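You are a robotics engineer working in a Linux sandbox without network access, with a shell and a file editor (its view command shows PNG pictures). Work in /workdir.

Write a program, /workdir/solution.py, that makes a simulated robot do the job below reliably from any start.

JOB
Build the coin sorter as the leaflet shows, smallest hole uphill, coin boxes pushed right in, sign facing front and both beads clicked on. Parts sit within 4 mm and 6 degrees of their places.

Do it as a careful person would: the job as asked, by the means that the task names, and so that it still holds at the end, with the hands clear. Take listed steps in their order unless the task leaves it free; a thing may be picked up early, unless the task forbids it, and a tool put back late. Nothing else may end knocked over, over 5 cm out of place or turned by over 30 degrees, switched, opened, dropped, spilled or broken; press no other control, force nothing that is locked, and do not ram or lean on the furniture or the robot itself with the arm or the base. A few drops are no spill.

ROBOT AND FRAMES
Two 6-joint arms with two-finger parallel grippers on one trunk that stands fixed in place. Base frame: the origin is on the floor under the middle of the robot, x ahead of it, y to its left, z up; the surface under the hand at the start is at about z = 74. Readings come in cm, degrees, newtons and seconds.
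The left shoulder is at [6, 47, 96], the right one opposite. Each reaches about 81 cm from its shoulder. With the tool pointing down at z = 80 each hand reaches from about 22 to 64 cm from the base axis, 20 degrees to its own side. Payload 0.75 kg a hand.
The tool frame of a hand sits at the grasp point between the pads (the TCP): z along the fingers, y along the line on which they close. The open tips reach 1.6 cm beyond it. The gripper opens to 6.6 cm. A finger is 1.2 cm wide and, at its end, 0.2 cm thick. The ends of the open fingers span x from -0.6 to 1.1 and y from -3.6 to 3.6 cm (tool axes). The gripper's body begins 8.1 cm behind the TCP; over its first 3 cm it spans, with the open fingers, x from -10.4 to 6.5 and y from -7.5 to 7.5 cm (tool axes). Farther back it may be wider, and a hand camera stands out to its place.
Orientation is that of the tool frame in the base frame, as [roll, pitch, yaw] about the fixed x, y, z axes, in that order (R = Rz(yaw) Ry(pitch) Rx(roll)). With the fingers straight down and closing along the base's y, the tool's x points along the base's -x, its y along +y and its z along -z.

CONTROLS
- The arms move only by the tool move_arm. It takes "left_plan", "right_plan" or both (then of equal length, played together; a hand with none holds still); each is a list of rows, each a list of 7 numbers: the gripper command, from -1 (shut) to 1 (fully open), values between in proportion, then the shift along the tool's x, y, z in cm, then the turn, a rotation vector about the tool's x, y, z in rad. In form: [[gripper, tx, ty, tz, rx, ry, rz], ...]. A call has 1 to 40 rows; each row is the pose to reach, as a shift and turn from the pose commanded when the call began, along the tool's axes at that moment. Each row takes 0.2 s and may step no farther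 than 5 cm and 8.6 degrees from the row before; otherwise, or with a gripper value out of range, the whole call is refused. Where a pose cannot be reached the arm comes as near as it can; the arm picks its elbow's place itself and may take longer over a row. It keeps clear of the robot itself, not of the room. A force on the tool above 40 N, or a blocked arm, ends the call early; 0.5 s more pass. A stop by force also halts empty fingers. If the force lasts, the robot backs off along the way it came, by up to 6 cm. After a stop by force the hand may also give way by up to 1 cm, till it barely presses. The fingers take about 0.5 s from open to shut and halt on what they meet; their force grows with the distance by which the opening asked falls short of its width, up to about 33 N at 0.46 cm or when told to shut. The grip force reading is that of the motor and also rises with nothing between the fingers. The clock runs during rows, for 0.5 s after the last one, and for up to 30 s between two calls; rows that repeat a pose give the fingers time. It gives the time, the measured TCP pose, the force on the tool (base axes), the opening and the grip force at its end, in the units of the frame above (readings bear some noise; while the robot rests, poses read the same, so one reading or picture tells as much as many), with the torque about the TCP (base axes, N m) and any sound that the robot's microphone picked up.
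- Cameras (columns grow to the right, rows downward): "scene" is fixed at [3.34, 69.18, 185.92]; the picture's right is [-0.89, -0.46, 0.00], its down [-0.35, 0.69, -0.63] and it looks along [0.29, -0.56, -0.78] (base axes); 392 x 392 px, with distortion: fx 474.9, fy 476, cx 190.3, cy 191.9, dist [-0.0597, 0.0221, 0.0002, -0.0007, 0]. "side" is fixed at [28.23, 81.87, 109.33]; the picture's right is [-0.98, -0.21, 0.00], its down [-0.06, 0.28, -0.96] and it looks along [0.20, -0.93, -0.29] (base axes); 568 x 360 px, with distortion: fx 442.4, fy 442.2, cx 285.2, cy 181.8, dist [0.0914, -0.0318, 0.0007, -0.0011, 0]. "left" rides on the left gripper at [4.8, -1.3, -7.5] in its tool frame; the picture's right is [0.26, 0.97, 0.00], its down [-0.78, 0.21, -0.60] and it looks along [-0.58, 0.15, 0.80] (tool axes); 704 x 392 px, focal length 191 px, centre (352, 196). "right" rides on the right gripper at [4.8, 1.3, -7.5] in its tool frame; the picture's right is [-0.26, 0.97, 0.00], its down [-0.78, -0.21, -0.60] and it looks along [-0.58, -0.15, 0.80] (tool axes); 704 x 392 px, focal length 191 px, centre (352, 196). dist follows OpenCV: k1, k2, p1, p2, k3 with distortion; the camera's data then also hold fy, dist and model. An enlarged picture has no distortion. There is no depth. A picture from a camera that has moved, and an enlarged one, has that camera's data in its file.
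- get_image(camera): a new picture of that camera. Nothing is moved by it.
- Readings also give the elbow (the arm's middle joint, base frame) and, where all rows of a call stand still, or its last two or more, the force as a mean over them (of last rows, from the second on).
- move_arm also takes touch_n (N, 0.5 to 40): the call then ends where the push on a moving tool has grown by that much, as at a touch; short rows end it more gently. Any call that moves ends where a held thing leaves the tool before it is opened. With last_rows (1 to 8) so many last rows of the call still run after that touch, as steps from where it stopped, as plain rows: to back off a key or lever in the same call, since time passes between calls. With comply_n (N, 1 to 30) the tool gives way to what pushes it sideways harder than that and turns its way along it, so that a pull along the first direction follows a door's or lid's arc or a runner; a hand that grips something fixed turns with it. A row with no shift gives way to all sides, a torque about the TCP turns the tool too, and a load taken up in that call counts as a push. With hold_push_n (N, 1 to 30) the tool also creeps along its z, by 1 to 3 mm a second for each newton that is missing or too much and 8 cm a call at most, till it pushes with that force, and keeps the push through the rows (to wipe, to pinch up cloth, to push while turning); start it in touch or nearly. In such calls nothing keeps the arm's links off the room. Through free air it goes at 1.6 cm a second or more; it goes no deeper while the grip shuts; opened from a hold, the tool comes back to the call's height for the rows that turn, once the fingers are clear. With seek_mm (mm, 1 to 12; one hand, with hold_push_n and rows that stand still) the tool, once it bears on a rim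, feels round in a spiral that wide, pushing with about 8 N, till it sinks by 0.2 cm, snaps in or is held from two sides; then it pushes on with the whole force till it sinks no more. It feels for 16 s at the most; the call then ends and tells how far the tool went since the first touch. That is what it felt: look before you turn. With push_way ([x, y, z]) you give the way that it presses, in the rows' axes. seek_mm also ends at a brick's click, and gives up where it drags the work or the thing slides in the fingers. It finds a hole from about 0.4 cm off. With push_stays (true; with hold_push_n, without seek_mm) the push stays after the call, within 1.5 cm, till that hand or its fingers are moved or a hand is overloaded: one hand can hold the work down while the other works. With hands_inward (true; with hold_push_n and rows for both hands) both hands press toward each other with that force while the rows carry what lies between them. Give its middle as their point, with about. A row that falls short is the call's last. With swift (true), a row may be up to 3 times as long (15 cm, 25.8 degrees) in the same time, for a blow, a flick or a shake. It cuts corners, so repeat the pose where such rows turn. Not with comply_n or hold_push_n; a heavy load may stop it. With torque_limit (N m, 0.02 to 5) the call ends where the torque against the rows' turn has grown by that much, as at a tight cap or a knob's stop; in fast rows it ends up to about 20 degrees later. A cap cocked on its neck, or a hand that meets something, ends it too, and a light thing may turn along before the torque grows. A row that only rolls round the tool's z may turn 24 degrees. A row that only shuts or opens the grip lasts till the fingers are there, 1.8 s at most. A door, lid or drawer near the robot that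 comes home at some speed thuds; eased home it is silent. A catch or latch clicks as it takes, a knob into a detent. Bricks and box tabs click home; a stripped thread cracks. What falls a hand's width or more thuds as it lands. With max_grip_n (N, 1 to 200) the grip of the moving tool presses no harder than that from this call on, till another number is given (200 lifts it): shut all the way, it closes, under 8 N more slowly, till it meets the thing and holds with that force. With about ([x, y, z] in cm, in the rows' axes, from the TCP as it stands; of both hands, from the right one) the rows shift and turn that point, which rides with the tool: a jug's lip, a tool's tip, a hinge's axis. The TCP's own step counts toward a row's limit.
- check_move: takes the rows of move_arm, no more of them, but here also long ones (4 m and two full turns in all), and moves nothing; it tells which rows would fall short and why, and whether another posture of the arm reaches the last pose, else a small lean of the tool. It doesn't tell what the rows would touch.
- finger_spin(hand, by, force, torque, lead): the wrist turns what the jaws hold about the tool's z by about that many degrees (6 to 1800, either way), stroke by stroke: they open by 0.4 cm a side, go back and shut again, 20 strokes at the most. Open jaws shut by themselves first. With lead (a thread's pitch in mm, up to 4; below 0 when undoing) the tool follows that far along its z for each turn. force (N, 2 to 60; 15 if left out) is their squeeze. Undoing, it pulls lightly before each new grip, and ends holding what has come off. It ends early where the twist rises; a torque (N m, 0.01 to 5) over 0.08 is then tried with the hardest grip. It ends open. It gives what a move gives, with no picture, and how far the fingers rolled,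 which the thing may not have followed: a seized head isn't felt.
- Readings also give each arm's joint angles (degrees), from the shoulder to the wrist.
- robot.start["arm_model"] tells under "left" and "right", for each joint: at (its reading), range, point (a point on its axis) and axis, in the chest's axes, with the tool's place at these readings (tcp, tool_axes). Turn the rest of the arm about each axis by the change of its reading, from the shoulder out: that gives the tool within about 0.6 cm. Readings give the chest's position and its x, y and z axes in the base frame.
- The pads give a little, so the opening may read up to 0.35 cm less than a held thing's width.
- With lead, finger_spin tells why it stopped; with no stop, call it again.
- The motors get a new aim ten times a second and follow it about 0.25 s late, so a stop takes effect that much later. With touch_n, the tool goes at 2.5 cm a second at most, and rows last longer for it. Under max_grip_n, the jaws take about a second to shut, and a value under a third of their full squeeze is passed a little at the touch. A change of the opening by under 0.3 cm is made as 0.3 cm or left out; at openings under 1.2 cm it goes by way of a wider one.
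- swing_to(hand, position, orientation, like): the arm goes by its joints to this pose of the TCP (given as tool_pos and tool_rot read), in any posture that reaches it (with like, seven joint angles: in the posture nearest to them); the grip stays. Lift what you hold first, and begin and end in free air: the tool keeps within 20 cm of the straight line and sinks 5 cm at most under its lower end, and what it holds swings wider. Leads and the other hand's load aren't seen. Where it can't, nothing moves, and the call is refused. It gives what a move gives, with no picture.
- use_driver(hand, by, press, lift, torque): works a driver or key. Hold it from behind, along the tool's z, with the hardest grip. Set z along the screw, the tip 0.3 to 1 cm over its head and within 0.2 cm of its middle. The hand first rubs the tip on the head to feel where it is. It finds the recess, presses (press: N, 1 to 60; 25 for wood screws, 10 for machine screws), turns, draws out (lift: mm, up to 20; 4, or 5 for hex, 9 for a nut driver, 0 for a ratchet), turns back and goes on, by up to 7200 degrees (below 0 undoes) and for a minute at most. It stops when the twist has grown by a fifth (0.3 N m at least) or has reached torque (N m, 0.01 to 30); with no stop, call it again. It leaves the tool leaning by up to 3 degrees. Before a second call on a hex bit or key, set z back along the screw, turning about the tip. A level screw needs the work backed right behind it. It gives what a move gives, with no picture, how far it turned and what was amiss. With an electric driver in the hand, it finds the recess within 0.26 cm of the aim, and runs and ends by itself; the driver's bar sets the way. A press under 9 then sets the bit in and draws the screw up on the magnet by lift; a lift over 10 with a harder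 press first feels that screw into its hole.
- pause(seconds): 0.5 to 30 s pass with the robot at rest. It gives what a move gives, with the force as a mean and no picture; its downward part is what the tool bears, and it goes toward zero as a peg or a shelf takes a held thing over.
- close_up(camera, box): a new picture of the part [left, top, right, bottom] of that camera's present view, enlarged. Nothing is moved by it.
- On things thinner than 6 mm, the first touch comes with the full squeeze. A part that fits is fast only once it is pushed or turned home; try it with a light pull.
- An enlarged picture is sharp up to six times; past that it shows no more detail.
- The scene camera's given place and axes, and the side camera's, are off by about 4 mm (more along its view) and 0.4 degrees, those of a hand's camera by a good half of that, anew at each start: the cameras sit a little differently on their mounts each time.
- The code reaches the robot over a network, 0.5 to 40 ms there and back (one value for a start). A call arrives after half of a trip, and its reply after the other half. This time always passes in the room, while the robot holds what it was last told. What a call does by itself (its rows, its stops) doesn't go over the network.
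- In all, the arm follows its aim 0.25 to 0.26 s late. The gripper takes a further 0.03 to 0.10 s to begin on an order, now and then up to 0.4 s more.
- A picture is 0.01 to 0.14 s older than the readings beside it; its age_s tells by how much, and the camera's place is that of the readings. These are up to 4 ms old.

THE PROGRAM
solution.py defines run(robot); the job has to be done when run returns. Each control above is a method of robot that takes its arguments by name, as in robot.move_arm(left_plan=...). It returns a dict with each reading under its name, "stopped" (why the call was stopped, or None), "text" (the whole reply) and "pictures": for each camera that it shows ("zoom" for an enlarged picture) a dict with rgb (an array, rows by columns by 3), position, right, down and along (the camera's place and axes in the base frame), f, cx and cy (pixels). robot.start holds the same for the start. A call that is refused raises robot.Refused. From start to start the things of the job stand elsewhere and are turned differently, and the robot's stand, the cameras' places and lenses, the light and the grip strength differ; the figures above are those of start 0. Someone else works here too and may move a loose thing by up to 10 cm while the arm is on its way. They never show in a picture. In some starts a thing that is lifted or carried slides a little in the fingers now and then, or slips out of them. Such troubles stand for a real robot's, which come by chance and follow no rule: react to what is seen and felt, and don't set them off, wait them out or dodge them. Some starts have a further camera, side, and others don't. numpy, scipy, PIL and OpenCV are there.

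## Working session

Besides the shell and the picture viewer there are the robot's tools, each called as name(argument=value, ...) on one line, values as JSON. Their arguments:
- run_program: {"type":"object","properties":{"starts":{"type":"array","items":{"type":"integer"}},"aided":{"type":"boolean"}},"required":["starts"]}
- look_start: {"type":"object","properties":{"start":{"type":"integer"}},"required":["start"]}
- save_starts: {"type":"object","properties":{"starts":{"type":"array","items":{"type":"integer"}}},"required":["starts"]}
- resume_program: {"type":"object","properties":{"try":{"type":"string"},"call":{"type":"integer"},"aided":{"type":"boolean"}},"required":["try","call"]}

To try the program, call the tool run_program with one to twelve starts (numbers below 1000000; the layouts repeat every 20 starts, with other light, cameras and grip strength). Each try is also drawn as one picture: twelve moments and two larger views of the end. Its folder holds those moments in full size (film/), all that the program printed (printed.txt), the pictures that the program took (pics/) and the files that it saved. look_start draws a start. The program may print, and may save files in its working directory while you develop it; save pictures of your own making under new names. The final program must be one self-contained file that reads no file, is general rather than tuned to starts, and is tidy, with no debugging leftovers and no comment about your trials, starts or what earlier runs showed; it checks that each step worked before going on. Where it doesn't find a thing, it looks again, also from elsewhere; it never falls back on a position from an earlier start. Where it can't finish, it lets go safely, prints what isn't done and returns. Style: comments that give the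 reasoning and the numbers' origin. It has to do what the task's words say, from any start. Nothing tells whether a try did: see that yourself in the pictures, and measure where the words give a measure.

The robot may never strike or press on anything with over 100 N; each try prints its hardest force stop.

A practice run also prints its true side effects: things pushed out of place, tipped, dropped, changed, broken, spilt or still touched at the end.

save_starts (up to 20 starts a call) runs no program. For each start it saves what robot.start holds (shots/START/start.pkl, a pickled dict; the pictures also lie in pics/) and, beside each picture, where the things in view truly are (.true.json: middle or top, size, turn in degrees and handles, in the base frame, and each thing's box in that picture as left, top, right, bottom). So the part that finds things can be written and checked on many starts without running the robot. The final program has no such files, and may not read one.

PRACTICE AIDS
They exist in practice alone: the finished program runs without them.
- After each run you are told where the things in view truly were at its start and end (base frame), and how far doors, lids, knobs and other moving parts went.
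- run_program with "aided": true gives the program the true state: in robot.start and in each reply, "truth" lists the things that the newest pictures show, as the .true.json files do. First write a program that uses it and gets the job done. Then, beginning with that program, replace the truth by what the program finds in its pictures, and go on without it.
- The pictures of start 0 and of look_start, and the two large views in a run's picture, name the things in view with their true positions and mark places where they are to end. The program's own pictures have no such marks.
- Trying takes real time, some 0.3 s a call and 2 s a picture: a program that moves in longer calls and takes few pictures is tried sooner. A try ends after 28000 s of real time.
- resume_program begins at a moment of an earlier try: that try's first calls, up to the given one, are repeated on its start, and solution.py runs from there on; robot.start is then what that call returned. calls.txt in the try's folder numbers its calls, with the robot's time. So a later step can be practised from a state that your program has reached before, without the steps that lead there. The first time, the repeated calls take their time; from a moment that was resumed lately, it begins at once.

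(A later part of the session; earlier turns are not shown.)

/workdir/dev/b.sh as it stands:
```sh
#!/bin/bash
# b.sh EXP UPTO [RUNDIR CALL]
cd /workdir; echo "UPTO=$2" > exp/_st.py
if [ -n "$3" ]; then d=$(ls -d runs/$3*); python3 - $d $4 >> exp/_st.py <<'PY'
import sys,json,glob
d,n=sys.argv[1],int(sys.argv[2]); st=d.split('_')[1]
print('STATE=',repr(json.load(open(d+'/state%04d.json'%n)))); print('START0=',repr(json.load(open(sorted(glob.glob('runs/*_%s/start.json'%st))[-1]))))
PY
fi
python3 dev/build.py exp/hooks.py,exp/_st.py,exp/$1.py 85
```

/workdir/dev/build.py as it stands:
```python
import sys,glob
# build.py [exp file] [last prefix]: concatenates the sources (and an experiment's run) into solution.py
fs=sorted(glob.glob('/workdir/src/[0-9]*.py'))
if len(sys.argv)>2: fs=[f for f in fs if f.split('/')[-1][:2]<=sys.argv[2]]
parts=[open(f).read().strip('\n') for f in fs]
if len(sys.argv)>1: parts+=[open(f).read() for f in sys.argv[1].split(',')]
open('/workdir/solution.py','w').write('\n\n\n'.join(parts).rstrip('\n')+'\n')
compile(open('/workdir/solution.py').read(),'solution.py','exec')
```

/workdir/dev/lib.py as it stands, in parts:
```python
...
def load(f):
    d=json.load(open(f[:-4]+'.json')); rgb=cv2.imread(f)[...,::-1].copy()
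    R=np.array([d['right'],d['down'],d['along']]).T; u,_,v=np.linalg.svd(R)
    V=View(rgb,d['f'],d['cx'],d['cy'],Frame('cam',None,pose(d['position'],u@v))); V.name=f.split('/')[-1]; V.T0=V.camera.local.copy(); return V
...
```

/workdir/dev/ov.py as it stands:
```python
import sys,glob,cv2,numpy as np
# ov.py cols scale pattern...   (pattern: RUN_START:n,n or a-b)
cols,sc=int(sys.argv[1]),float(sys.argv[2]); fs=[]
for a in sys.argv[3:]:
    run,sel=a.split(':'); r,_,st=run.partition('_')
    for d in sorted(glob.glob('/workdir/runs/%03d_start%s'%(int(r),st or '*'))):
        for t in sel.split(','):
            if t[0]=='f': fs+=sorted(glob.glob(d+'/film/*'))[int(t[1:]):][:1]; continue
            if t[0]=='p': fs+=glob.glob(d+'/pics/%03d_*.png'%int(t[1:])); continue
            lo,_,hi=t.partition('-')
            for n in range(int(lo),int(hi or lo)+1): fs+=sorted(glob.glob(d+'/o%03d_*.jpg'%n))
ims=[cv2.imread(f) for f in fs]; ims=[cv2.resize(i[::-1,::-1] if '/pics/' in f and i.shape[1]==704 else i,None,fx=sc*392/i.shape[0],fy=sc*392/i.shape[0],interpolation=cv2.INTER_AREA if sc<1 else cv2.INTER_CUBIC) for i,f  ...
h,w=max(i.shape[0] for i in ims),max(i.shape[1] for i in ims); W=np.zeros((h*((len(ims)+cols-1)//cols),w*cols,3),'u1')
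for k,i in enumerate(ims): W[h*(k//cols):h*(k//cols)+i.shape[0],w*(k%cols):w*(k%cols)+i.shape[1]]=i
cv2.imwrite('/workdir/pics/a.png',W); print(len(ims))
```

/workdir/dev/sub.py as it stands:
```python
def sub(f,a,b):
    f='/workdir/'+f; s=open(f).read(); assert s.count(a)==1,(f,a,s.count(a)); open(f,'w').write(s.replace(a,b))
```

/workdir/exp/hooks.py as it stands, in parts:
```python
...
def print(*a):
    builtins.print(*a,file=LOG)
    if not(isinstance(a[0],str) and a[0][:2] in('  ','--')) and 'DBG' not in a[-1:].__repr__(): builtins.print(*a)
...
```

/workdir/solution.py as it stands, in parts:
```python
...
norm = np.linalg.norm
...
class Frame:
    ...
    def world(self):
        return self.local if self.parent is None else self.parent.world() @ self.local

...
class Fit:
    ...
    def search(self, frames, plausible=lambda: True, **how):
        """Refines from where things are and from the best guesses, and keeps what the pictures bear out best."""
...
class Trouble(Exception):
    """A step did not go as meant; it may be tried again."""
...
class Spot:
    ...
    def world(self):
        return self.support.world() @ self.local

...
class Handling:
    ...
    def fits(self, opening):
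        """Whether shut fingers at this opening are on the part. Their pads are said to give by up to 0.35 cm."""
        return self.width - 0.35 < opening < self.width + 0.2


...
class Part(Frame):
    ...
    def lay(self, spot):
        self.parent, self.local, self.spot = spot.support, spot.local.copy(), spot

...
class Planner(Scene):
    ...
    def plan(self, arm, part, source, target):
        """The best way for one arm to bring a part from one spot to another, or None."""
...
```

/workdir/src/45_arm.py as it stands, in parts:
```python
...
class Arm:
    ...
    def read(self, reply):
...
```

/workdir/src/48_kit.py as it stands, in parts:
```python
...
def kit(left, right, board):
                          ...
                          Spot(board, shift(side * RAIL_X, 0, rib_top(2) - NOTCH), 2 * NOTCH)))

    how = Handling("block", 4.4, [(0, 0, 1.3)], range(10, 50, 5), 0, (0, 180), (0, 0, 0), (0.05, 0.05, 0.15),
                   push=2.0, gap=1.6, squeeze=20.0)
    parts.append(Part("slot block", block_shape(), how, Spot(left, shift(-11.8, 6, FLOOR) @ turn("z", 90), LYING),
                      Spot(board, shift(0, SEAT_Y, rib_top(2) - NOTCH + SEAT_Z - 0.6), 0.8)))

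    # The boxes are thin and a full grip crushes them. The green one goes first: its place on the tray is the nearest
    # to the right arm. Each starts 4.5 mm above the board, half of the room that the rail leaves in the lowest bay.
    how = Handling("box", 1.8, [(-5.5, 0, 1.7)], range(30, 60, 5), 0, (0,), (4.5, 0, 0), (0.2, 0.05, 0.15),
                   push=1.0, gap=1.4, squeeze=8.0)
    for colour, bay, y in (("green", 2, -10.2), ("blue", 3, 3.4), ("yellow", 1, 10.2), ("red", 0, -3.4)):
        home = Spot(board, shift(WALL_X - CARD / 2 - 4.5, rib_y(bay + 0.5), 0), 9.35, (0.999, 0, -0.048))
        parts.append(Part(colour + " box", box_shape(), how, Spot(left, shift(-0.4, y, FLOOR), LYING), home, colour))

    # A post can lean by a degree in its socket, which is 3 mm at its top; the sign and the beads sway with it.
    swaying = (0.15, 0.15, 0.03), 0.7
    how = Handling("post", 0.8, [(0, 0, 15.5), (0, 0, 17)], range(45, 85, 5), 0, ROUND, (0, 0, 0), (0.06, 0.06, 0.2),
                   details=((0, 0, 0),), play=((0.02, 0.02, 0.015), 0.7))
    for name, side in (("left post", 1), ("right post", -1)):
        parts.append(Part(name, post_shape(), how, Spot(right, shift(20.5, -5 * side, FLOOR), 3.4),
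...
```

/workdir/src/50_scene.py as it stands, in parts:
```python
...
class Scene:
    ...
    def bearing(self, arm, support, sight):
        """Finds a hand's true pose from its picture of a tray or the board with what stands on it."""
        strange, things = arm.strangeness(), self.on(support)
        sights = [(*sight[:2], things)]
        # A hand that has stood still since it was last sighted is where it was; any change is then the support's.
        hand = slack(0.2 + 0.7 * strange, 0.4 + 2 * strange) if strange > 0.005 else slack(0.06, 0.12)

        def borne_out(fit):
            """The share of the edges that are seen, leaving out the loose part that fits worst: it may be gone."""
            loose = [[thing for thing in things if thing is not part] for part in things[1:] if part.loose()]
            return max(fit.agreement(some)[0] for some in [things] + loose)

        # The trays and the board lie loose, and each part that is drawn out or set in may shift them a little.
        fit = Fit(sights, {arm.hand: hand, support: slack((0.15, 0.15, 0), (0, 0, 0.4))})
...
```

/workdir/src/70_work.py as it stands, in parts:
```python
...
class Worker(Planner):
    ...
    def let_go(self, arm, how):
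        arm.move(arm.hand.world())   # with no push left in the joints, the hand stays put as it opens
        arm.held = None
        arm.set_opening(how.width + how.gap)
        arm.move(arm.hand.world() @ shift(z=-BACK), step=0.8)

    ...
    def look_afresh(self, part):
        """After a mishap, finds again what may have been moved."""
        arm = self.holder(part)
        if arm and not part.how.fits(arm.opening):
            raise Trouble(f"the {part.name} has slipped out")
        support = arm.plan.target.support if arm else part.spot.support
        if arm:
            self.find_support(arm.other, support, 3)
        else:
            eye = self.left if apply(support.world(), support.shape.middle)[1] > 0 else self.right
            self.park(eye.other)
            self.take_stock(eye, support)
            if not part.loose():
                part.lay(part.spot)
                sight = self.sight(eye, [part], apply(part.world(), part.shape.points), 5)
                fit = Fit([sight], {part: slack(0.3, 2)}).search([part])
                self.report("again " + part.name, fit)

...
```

```bash
cd /workdir; python3 dev/ov.py 2 1 037_3:343,346,353; sed -n '/^78[0-9]/,/^82[0-9]/p' runs/037_start3/calls.txt | awk '{printf "%s:%s:%s ", $1,$2,substr($4,1,4)} END{print ""}'; grep "'yellow box'" runs/037_start3/moves.txt | sed -n 1,22p | python3 -c "
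import sys,numpy as np
np.set_printoptions(precision=2,suppress=True,linewidth=200)
for l in sys.stdin:
    x=eval(l); print(x[:3],x[4],'goal',np.array(x[6]),'miss',np.array(x[7])-x[6])"
```

```text
7
780:1412.9:move 781:1412.9:clos 782:1413.7:clos 783:1415.3:move 784:1416.4:move 785:1417.5:move 786:1418.7:move 787:1419.8:move 788:1421.3:move 789:1421.3:clos 790:1422.8:clos 791:1424.6:move 792:1424.6:clos 793:1430.4:move 794:1435.0:move 795:1439.5:move 796:1441.4:move 797:1441.4:clos 798:1442.0:clos 799:1443.6:move 800:1444.7:move 801:1445.8:move 802:1447.4:move 803:1447.4:clos 804:1452.9:move 805:1457.4:move 806:1461.9:move 807:1463.8:move 808:1463.8:clos 809:1465.4:clos 810:1467.3:move 811:1467.3:clos 812:1472.4:move 813:1476.9:move 814:1481.4:move 815:1484.1:move 816:1484.1:clos 817:1484.8:clos 818:1486.3:move 819:1487.4:move 820:1488.7:move 
['left', 772, 0.0] 5 goal [  32.95   21.32  138.71 -130.19   28.61  158.7 ] miss [ 0.07 -0.01 -0.23  0.84  0.04 -0.71]
['left', 775, 0.8] 53 goal [ 77.11  55.12  66.23 -53.5   57.49 105.33] miss [ 0.4   0.01  1.11  0.14 -0.17  0.43]
['left', 780, 0.5] 4 goal [ 75.51  55.75  65.08 -53.05  56.56 103.55] miss [ 0.62  0.36 -0.31  0.46  0.33  0.17]
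['left', 783, 0.45] 2 goal [ 75.17  56.54  63.69 -53.34  56.84 103.17] miss [ 0.26 -0.06  0.14  0.29 -0.16 -0.09]
['left', 784, 0.45] 1 goal [ 75.17  56.54  63.69 -53.34  56.84 103.17] miss [ 0.24 -0.04  0.08  0.31 -0.15 -0.15]
['left', 785, 0.45] 1 goal [ 75.17  56.54  63.69 -53.34  56.84 103.17] miss [ 0.16  0.03  0.04 -0.43 -0.11  0.28]
['left', 786, 0.45] 1 goal [ 75.17  56.54  63.69 -53.34  56.84 103.17] miss [ 0.13  0.06 -0.04 -0.26 -0.05 -0.08]
['left', 787, 0.45] 1 goal [ 75.17  56.54  63.69 -53.34  56.84 103.17] miss [ 0.01 -0.07  0.11 -0.15 -0.06  0.01]
['left', 788, 0.4] 3 goal [ 74.41  57.01  62.78 -53.25  56.59 102.29] miss [ 0.12  0.07 -0.35  0.21  0.35 -0.26]
['left', 791, 0.5] 3 goal [ 74.44  57.99  62.42 -57.05  56.75 105.01] miss [-0.23 -0.01 -0.09  0.45 -0.04 -0.18]
['left', 799, 0.45] 1 goal [ 73.9   58.56  61.98 -58.93  56.55 105.54] miss [ 0.03  0.28 -0.44  0.21  0.12 -0.14]
['left', 800, 0.45] 1 goal [ 73.9   58.56  61.98 -58.93  56.55 105.53] miss [-0.   -0.09  0.32 -0.37 -0.4   0.36]
['left', 801, 0.45] 1 goal [ 73.9   58.56  61.98 -58.93  56.55 105.53] miss [-0.06  0.08 -0.44  0.35  0.3  -0.56]
['left', 802, 0.4] 3 goal [ 73.16  59.08  60.96 -58.84  56.26 104.64] miss [-0.54 -0.01  0.04 -0.32  0.12  0.1 ]
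['left', 810, 0.5] 3 goal [ 73.18  59.7   61.31 -62.43  56.19 106.93] miss [-0.48  0.21 -0.12 -0.33  0.01  0.08]
['left', 818, 0.45] 1 goal [ 72.87  59.65  60.95 -61.19  55.84 105.57] miss [-0.15 -0.09  0.25 -0.67 -0.02  0.6 ]
['left', 819, 0.45] 1 goal [ 72.87  59.65  60.95 -61.19  55.84 105.57] miss [-0.15 -0.06  0.13 -0.13 -0.38  0.18]
['left', 820, 0.4] 2 goal [ 72.13  60.2   59.87 -61.08  55.55 104.65] miss [-0.17 -0.2   0.18  0.25  0.1  -0.1 ]
['left', 828, 0.4] 4 goal [ 70.63  60.97  58.19 -60.78  54.9  102.9 ] miss [-0.    0.09 -0.47  0.36  0.49 -0.39]
['left', 829, 0.4] 4 goal [ 69.41  62.07  56.01 -60.42  54.52 101.15] miss [-0.09 -0.19  0.23 -0.17 -0.17  0.22]
['left', 837, 0.4] 4 goal [ 68.29  64.15  51.82 -59.35  55.16  98.59] miss [-0.02 -0.22  0.65 -0.34 -0.25  0.39]
['left', 838, 0.4] 4 goal [ 67.13  65.54  49.04 -58.74  55.    96.53] miss [-0.12 -0.24  0.33  0.09 -0.21 -0.1 ]
```

View /workdir/pics/a.png

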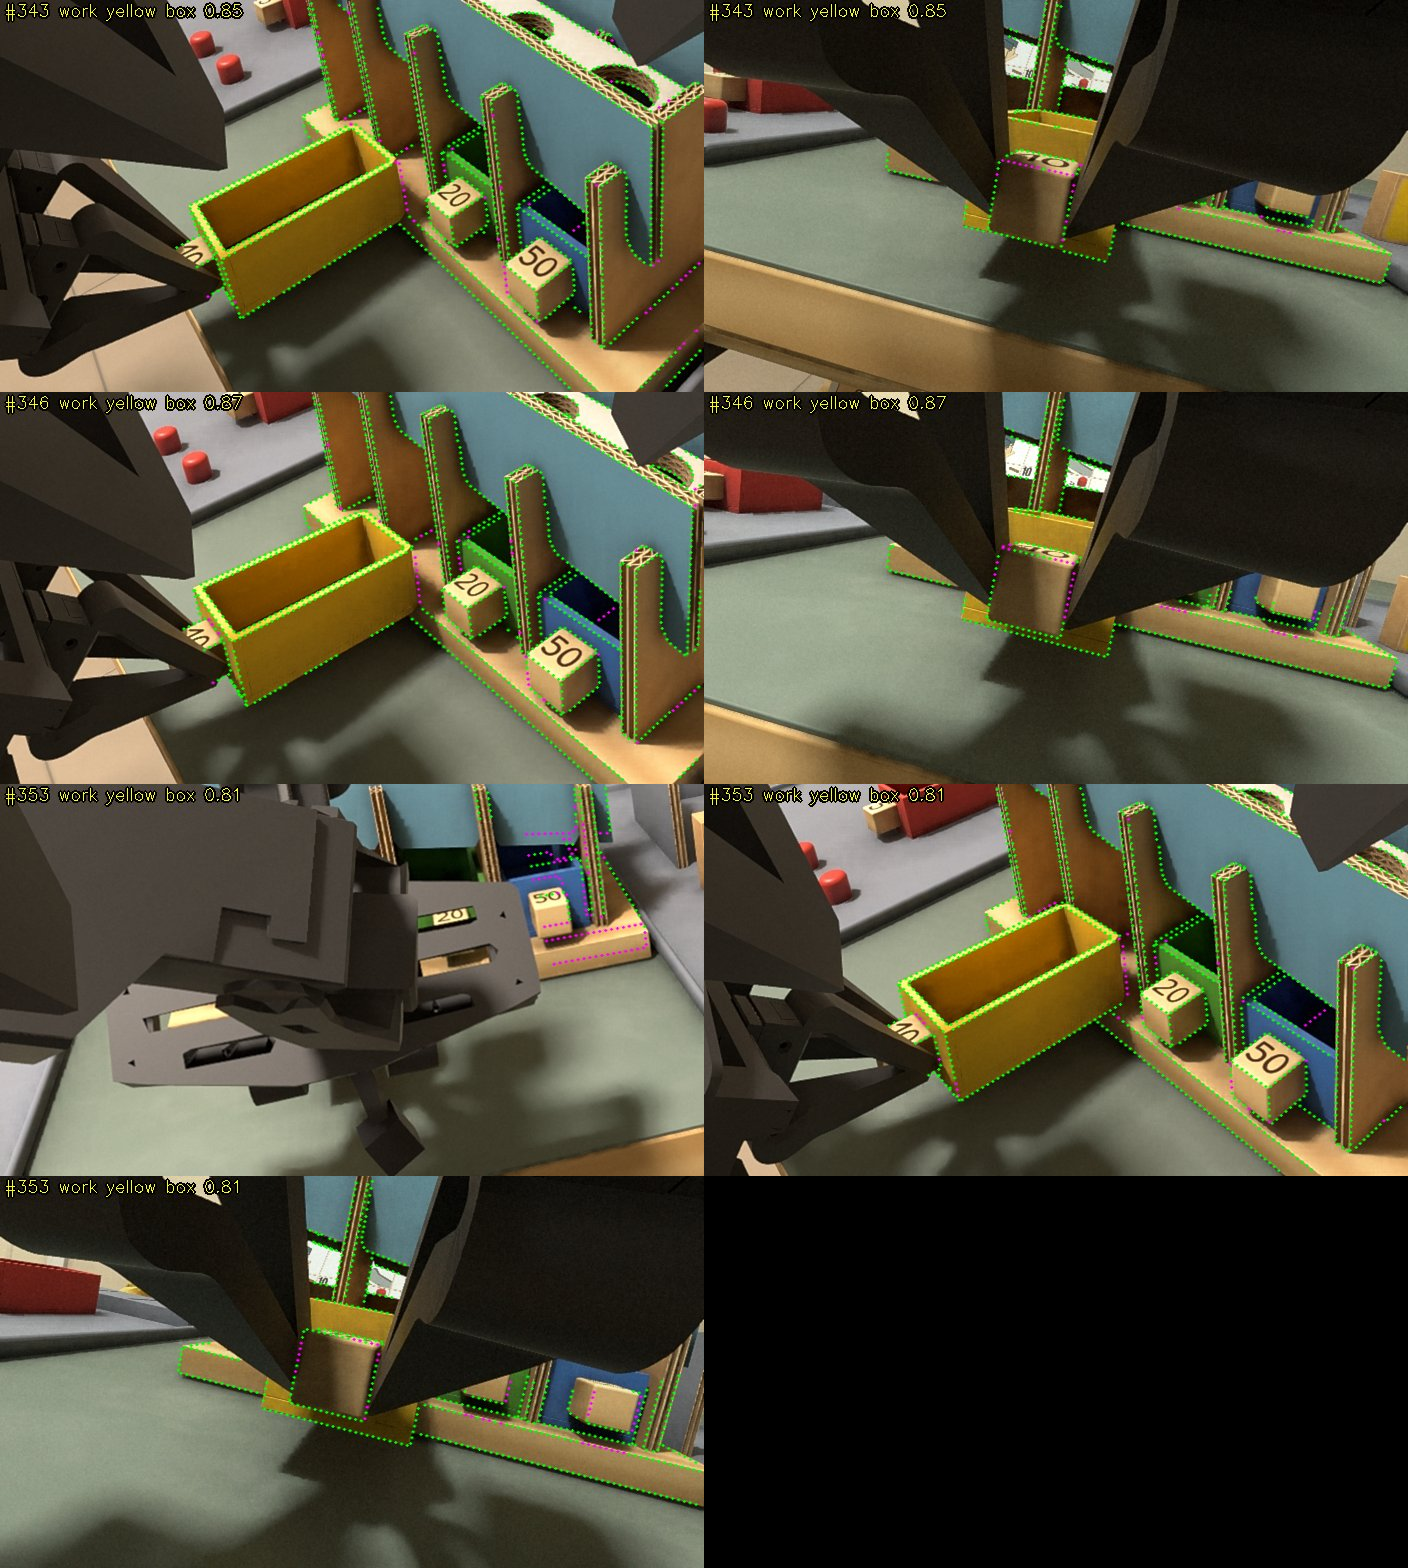

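```bash
cd /workdir; cat > dev/t18.py <<'E'
import sys,re,pickle,glob,numpy as np
from scipy.spatial.transform import Rotation as R
np.set_printoptions(precision=2,suppress=True,linewidth=200,floatmode='fixed',sign=' ')
inv=np.linalg.inv
d=glob.glob('/workdir/runs/%s*'%sys.argv[1])[0]; name=sys.argv[2]; tip=eval(sys.argv[3])
for n in range(int(sys.argv[4]),int(sys.argv[5])):
    try: rec=pickle.load(open(d+'/fit%03d.pkl'%n,'rb'))
    except Exception: continue
    if not rec['what'].startswith(('work','check')): continue
    F=dict(rec['views'][-1][2]); S=inv(F['board'])@F[name]
    print(n,'tip',(S@[*tip,1])[:3],'rot',R.from_matrix(S[:3,:3]).as_rotvec(degrees=True),'board',F['board'][:3,3],'part',(F[name]@[*tip,1])[:3],'cam',rec['views'][-1][1][:3,3])
E
python3 dev/t18.py 037 "yellow box" "(4.5,0,0)" 339 372
```

```text
341 tip [-6.97  2.74  0.03] rot [ 0.49 -0.12 -0.10] board [48.67 -8.32 75.65] part [41.76 -5.43 75.68] cam [22.44 -6.30 79.99]
343 tip [-6.02  2.58  0.06] rot [ 0.11  0.78 -0.15] board [48.78 -8.36 75.65] part [42.81 -5.69 75.71] cam [23.56 -6.60 80.27]
346 tip [-6.03  2.63  0.03] rot [ 0.44  2.99 -0.02] board [50.44 -8.61 75.65] part [44.46 -5.86 75.68] cam [25.30 -6.84 80.44]
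349 tip [-5.63  2.70  0.01] rot [-0.09  1.58  0.48] board [50.76 -8.52 75.65] part [45.21 -5.68 75.66] cam [25.82 -6.62 79.66]
353 tip [-5.04  2.96  0.13] rot [-0.07  2.21  0.79] board [52.28 -8.52 75.65] part [47.29 -5.49 75.78] cam [27.96 -6.71 79.56]
356 tip [-4.52  3.29  0.22] rot [ 0.47 -1.11  0.28] board [52.23 -8.53 75.65] part [47.77 -5.17 75.87] cam [28.17 -6.13 78.74]
359 tip [-4.06  2.78  0.40] rot [ 0.02 -0.02  0.37] board [52.30 -8.51 75.65] part [48.29 -5.66 76.05] cam [28.89 -6.71 79.23]
362 tip [-1.41  2.81  0.37] rot [-0.37 -0.31 -0.43] board [52.27 -8.50 75.65] part [50.90 -5.68 76.02] cam [31.49 -6.46 79.14]
365 tip [ 1.25  2.84  0.10] rot [ 0.03 -0.02  0.28] board [52.33 -8.49 75.65] part [53.63 -5.67 75.75] cam [34.18 -6.73 78.93]
368 tip [ 3.52  2.62  0.15] rot [-0.17 -0.40  0.22] board [52.31 -8.50 75.65] part [55.87 -5.94 75.80] cam [36.51 -6.95 78.86]
```

```bash
cd /workdir; python3 - <<'E'
import sys; sys.path.insert(0,'dev')
from sub import sub
f='src/48_kit.py'
sub(f,"""    # to the right arm. Each starts 4.5 mm above the board, half of the room that the rail leaves in the lowest bay.
""","""    # to the right arm. Each comes over the board's edge from above, and enters its bay 4.5 mm above the board: half
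    # of the room that the rail leaves in the lowest bay.
""")
sub(f,"9.35, (0.999, 0, -0.048))","9.35, (0.999, 0, -0.048), (0, 0, 1.2))")
E
sed -n '/== right post/,/== sign/p' runs/036_start1/log.txt | grep -v bearing | cut -c1-150 | awk '/^settled/{printf "settled %.2f %.2f %.2f\n",$2,$3,$4;next}{print}' | head -70; a=$(sed -n '/== right post/,/== sign/p' runs/036_start1/log.txt | grep -o '#[0-9]*' | tr -d '#' | sed -n '1p;$p' | xargs); python3 dev/t18.py 036_start1/ "right post" "(0,0,0)" $a | cut -c1-62
```

```text
== right post right lean 45 [ 0.   0.  15.5] to [ 6.9 -7.5  0. ]
  #383 locate right post 0.85/209 right h[ 0.  0.02 0.02 0.  -0.02 -0.11] right p[-0.  0.01 0.  -0.04 0.03 -0.01] right post 0.94/150
  #385 locate right post 0.86/195 right h[ 0.  0.02 0.01 0.03 -0.01 0.04] right p[0.  0.03 0.  0.04 0.03 0.01] right post 0.91/153
pinch miss [ 0.01  0.02 -0.04]
opening 0.65
stations [array([-12.86,  24.38,  23.07]), array([-40.23,   9.37,  24.75])]
  #388 search right post 0.92/393 right h[ 0.09 0.31 -0.07 -0.39 -0.09 -0.19] pads[-0.07 -0.04 -0.03 -0.03 -0.21 -0.1 ] right post 0.93/349
  #389 work right post 0.90/3935 right h[-0.02 -0.04 -0.  0.15 0.18 0.17] pads[ 0.02 -0.03 -0.05 0.01 -0.74 -0.21] right post 0.93/346
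  #392 work right post 0.92/4079 right h[ 0.02 -0.01 0.01 0.14 0.09 0.12] pads[ 0.02 -0.02 -0.05 0.03 0.13 -0.16] right post 0.94/314
settled 0.00 -0.02 0.07
 in 2.9 [ 0.46 -0.    0.53]
  #395 work right post 0.91/3933 right h[ 0.06 0.02 -0.1  0.31 0.14 0.38] pads[-0.  -0.02 -0.04 0.16 1.58 -0.18] right post 0.83/349
settled 0.00 -0.00 -0.14
 in 2.9 [0.27 0.12 0.59]
  #398 work right post 0.91/3930 right h[-0.03 -0.03 0.03 -0.03 0.22 -0.79] pads[-0.  -0.02 0.1  0.26 -0.6 -0.44] right post 0.91/343
settled 0.00 0.04 0.11
 in 2.9 [0.42 0.03 0.51]
  #401 work right post 0.92/3973 right h[ 0.02 0.05 0.03 -0.13 -0.  0.3 ] pads[-0.01 -0.03 -0.  -0.04 0.46 -0.08] right post 0.94/331
settled 0.00 -0.03 0.02
 in 2.9 [-0.05 -0.1   0.48]
  #404 work right post 0.92/4032 right h[ 0.03 -0.09 0.04 -0.06 -0.04 0.03] pads[-0.01 -0.03 0.02 0.03 0.12 -0.17] right post 0.95/315
settled 0.00 0.03 0.05
 in 2.9 [0.34 0.2  0.47]
  #407 work right post 0.91/3973 right h[ 0.06 0.08 -0.15 0.23 0.1  0.5 ] pads[ 0.02 -0.02 -0.1  0.04 1.31 -0.11] right post 0.82/341
settled 0.00 -0.05 -0.03
 in 2.9 [ 0.25 -0.05  0.58]
  #410 work right post 0.91/3950 right h[-0.04 -0.18 0.13 -0.09 0.05 -1.26] pads[-0.03 -0.03 0.13 0.23 -0.65 -0.39] right post 0.93/346
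settled 0.00 -0.04 0.01
 in 2.9 [0.46 0.24 0.43]
  #413 work right post 0.92/3968 right h[-0.04 0.18 0.02 -0.08 0.11 0.58] pads[ 0.01 -0.03 -0.06 0.1  1.33 -0.22] right post 0.93/328
settled 0.00 0.05 -0.04
 in 2.9 [-0.02 -0.12  0.49]
  #416 work right post 0.92/3982 right h[ 0.01 -0.12 -0.01 -0.02 0.01 -0.32] pads[-0.  -0.03 0.02 0.14 0.  -0.38] right post 0.92/333
settled 0.00 -0.02 -0.02
 in 2.9 [ 0.47 -0.    0.44]
  #419 work right post 0.92/3947 right h[ 0.05 0.14 -0.13 -0.21 0.07 0.23] pads[ 0.  -0.03 -0.04 0.13 0.82 -0.19] right post 0.92/373
settled 0.00 0.00 0.01
 in 2.9 [-0.26  0.04 -0.2 ]
 in 1.93 [-0.2   0.07  0.09]
 in 0.97 [-0.13  0.09  0.06]
 in 0.0 [-0.1   0.21  0.13]
  #422 search right post 0.92/275 right h[-0.02 -0.04 0.09 0.21 -0.04 0.03] pads[ 0.01 -0.02 -0.06 0.23 -0.21 -0.29] right post 0.95/197
  #423 work right post 0.90/4414 right h[-0.02 0.  0.03 -0.04 -0.07 -0.01] pads[-0.01 -0.02 -0.01 0.22 0.06 -0.29] right post 0.95/194
seen [ 0.08 -0.02 0.02 -0.3 -0.44 -0.2 ]
  #427 check right post 0.90/4557 right h[-0.07 0.01 0.07 -0.02 0.58 -0.04] right p[ 0.07 -0.  0.01 -0.12 -0.87 -0.04] right post 0.92/322
left at [-0.08 0.02 0.01 -0.14 -0.87 -0.04] 0.9174442134033638
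-- checkpoint 1137 clock 1988 cpu 300
== sign right lean 50 [ 0.  -2.   2.8] to [ 6.9   0.   13.78]
```

```bash
cd /workdir; ls runs/036_start1/fit39* | head -3; python3 dev/t18.py 036_start1 "right post" "(0,0,0)" 388 424 | cut -c1-62;  python3 - <<'E'
import re
s=open('/workdir/dev/t18.py').read().replace("glob.glob('/workdir/runs/%s*'%sys.argv[1])[0]","'/workdir/runs/'+sys.argv[1]"); open('/workdir/dev/t18.py','w').write(s)
E
python3 dev/t18.py 036_start1 "right post" "(0,0,0)" 388 424 | cut -c1-62; python3 dev/ov.py 3 0.75 036_1:392,404; for d in runs/030_start1[02] runs/030_start3 runs/036_start{1,8,12} runs/037_start3; do echo $d; sed -n '/== left post/,/== sign/p' $d/log.txt | grep "in 2.9\|==" | cut -c1-30 | xargs; done
```

```text
runs/036_start1/fit392.pkl
runs/036_start1/fit395.pkl
runs/036_start1/fit398.pkl
395 tip [  5.55 -25.88  -1.25] rot [-0.00  0.00  5.82] board [
398 tip [  5.55 -25.85  -1.25] rot [-0.00  0.00  5.92] board [
402 tip [  5.52 -25.85  -1.25] rot [-0.00  0.00  5.90] board [
406 tip [  5.53 -25.82  -1.25] rot [-0.00  0.00  5.94] board [
414 tip [ 7.26 -7.39  4.79] rot [ 0.15  0.78 -2.88] board [ 47
418 tip [ 6.74 -7.54  5.23] rot [-0.25  0.10  2.03] board [ 47
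421 tip [ 6.91 -7.66  3.72] rot [-0.29  0.03  0.77] board [ 47
389 tip [ 6.85 -7.31  4.96] rot [-0.05 -0.82  0.18] board [48.
392 tip [ 6.56 -7.54  3.58] rot [-0.26  0.81 -0.18] board [48.
395 tip [ 6.42 -7.24  4.61] rot [ 0.32  1.34 -0.63] board [48.
398 tip [ 7.19 -7.70  4.49] rot [-0.34 -0.94  0.49] board [48.
401 tip [ 6.91 -7.31  4.09] rot [ 0.84  0.13 -0.27] board [48.
404 tip [ 6.89 -7.62  3.73] rot [ 0.02  0.29  0.05] board [48.
407 tip [ 6.46 -7.23  4.55] rot [ 0.72  0.90 -0.95] board [48.
410 tip [ 7.42 -7.87  4.39] rot [-0.82 -0.97  0.91] board [48.
413 tip [ 6.43 -6.97  4.33] rot [ 0.82  1.06 -0.49] board [48.
416 tip [ 7.03 -7.49  4.33] rot [-0.10 -0.07  0.54] board [48.
419 tip [ 6.59 -6.96  4.71] rot [ 0.83  0.61 -0.27] board [48.
423 tip [ 6.98 -7.52  0.02] rot [-0.30 -0.44 -0.20] board [48.
10
runs/030_start10
== left post right lean 45 [ 0 in 2.9 [0.24 0.2 0.54] in 2.9 [0.35 0.19 0.61] in 2.9 [0.4 0.22 0.53] in 2.9 [ 0.08 -0.04 0.48] in 2.9 [ 0.01 0.01 -0.03] == right post right lean 45 [ in 2.9 [0.05 0.03 0.08] == sign right lean 50 [ 0. -2
runs/030_start12
== left post right lean 45 [ 0 in 2.9 [0.22 0.04 0.54] in 2.9 [0.4 0.26 0.63] in 2.9 [ 0.2 -0.03 0.1 ] in 2.9 [-0.14 0.09 0.01] == right post right lean 45 [ in 2.9 [0.4 0.18 0.66] in 2.9 [0.29 0.15 0.54] in 2.9 [0.58 0.1 0.67] in 2.9 [0.12 0.01 0.5 ] in 2.9 [0.02 0.14 0.06] in 2.9 [ 0.07 -0.14 -0.1 ] == sign right lean 50 [ 0. -2
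runs/030_start3
== left post right lean 45 [ 0 in 2.9 [ 0.02 0.04 -0.11] == right post right lean 45 [ in 2.9 [0.28 0.04 0.78] in 2.9 [0.36 0.04 0.53] in 2.9 [ 0.56 -0.02 0.43] in 2.9 [-0.13 -0.08 -0.03] == sign right lean 50 [ 0. -2
runs/036_start1
== left post right lean 45 [ 0 in 2.9 [0.06 0.04 0.02] == right post right lean 45 [ in 2.9 [ 0.46 -0. 0.53] in 2.9 [0.27 0.12 0.59] in 2.9 [0.42 0.03 0.51] in 2.9 [-0.05 -0.1 0.48] in 2.9 [0.34 0.2 0.47] in 2.9 [ 0.25 -0.05 0.58] in 2.9 [0.46 0.24 0.43] in 2.9 [-0.02 -0.12 0.49] in 2.9 [ 0.47 -0. 0.44] in 2.9 [-0.26 0.04 -0.2 ] == sign right lean 50 [ 0. -2
runs/036_start8
== left post right lean 45 [ 0 in 2.9 [-0.07 0.08 -0.26] == right post right lean 45 [ in 2.9 [ 0.04 -0.04 -0.14] == sign right lean 50 [ 0. -2
runs/036_start12
== left post right lean 45 [ 0 in 2.9 [-0.03 0.03 0.12] == right post right lean 45 [ in 2.9 [-0.06 -0. -0.06] == sign right lean 50 [ 0. -2
runs/037_start3
== left post right lean 55 [ 0 in 2.9 [0.19 0.05 0.54] in 2.9 [-0.05 -0.02 -0.13] == right post right lean 45 [ in 2.9 [-0.01 -0.05 0.03] == sign right lean 50 [ 0. -4
```

View /workdir/pics/a.png

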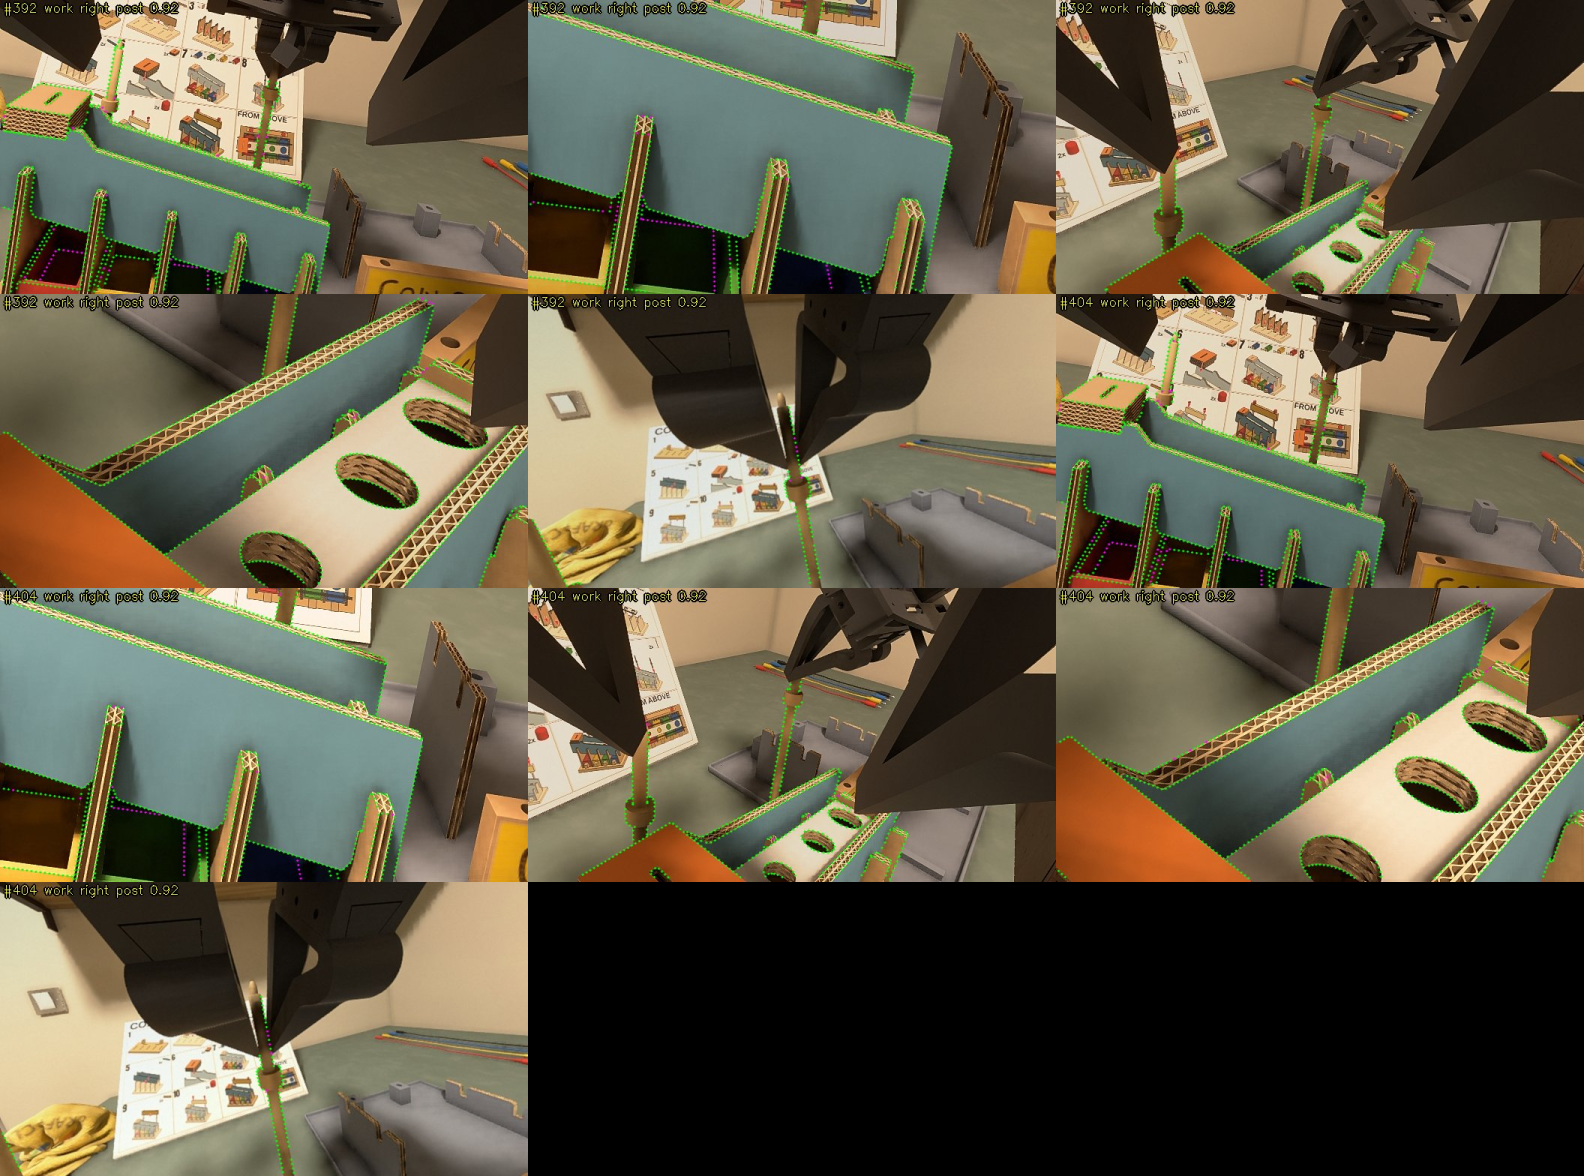

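```bash
cd /workdir; python3 - <<'E'
import sys; sys.path.insert(0,'dev')
from sub import sub
sub('src/50_scene.py',"if strange > 0.005 else","if strange > 0.02 else")
f='src/70_work.py'
sub(f,"""        if arm and not part.how.fits(arm.opening):
            raise Trouble(f"the {part.name} has slipped out")
""","""        if arm and not part.how.fits(arm.opening):
            # It has slipped out, and is looked for round the nearer end of its way.
            part.lay(min(arm.plan.source, arm.plan.target, key=lambda spot: norm((spot.world() - part.world())[:3, 3])))
            self.let_go(arm, part.how)
            arm = None
""")
E
cat > dev/final.py <<'E'
# final.py: concatenates the sources without the development lines into solution.py
import glob,re,ast
head=open('/workdir/src/head.txt').read().strip('\n')
parts=[open(f).read().strip('\n') for f in sorted(glob.glob('/workdir/src/[0-9]*.py'))]
text=head+'\n'+'\n\n\n'.join(parts)+'\n'
text=''.join(l for l in text.splitlines(True) if not re.match(r'\s*(dbg\(|self\.report\(|checkpoint\()',l))
ast.parse(text); assert not re.search(r'dbg|report|checkpoint|\btw\(',text)
open('/workdir/solution.py','w').write(text)
for n,l in enumerate(text.split('\n'),1):
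    if len(l)>120: print('long',n,len(l),l.strip()[:70])
names=set(re.findall(r'^\s*(?:def|class) (\w+)',text,re.M))|set(re.findall(r'\b([A-Z][A-Z_]+)\b',text))|set(re.findall(r'self\.(\w+)',text))
print('used once:',[n for n in names if len(re.findall(r'\b%s\b'%n,text))<2], len(text.split('\n')),'lines')
E
cat > src/head.txt <<'E'
"""Builds the coin sorter from its kit, in the leaflet's order.

The arms' readings are off by millimetres and degrees, while the slots leave under a millimetre of play. So all that
matters is measured with the hand cameras: the edges of models of the kit are fitted to their pictures. One hand
carries a part, the other watches it go in, and each part is looked at again once it has been let go. What does not go
in is lined up anew; what is not where it was is searched for.
"""
E
python3 dev/final.py; dev/b.sh e5 19
```

```text
long 329 121 own([(-0.12, -0.045, 1.6), (0.88, -0.045, 1.6), (0.88, 0.1, 1.6), (-0.
long 1408 121 """Searches the table for a tray or the board, within about so many cm
long 1561 123 seconds = [plan for plan in (self.plan(arm, part, rest, part.home) for
long 1713 123 first = self.station(eye, tip, arm.side * np.array([50, 65, 35, 80]), 
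long 1755 121 doubt: 1 where the part may have moved in the fingers since it was las
long 1849 122 # A long way in is watched as it goes. Once in, a part that seems held
long 2031 124 fit = Fit([sight], {arm.hand: slack(0.2, 0.4), **{part: slack(*part.ho
used once: ['attach', 'RGB', 'yaw_of', 'INTER_LINEAR', 'MORPH_ELLIPSE', 'BORDER_REPLICATE', 'TCP'] 2079 lines
```

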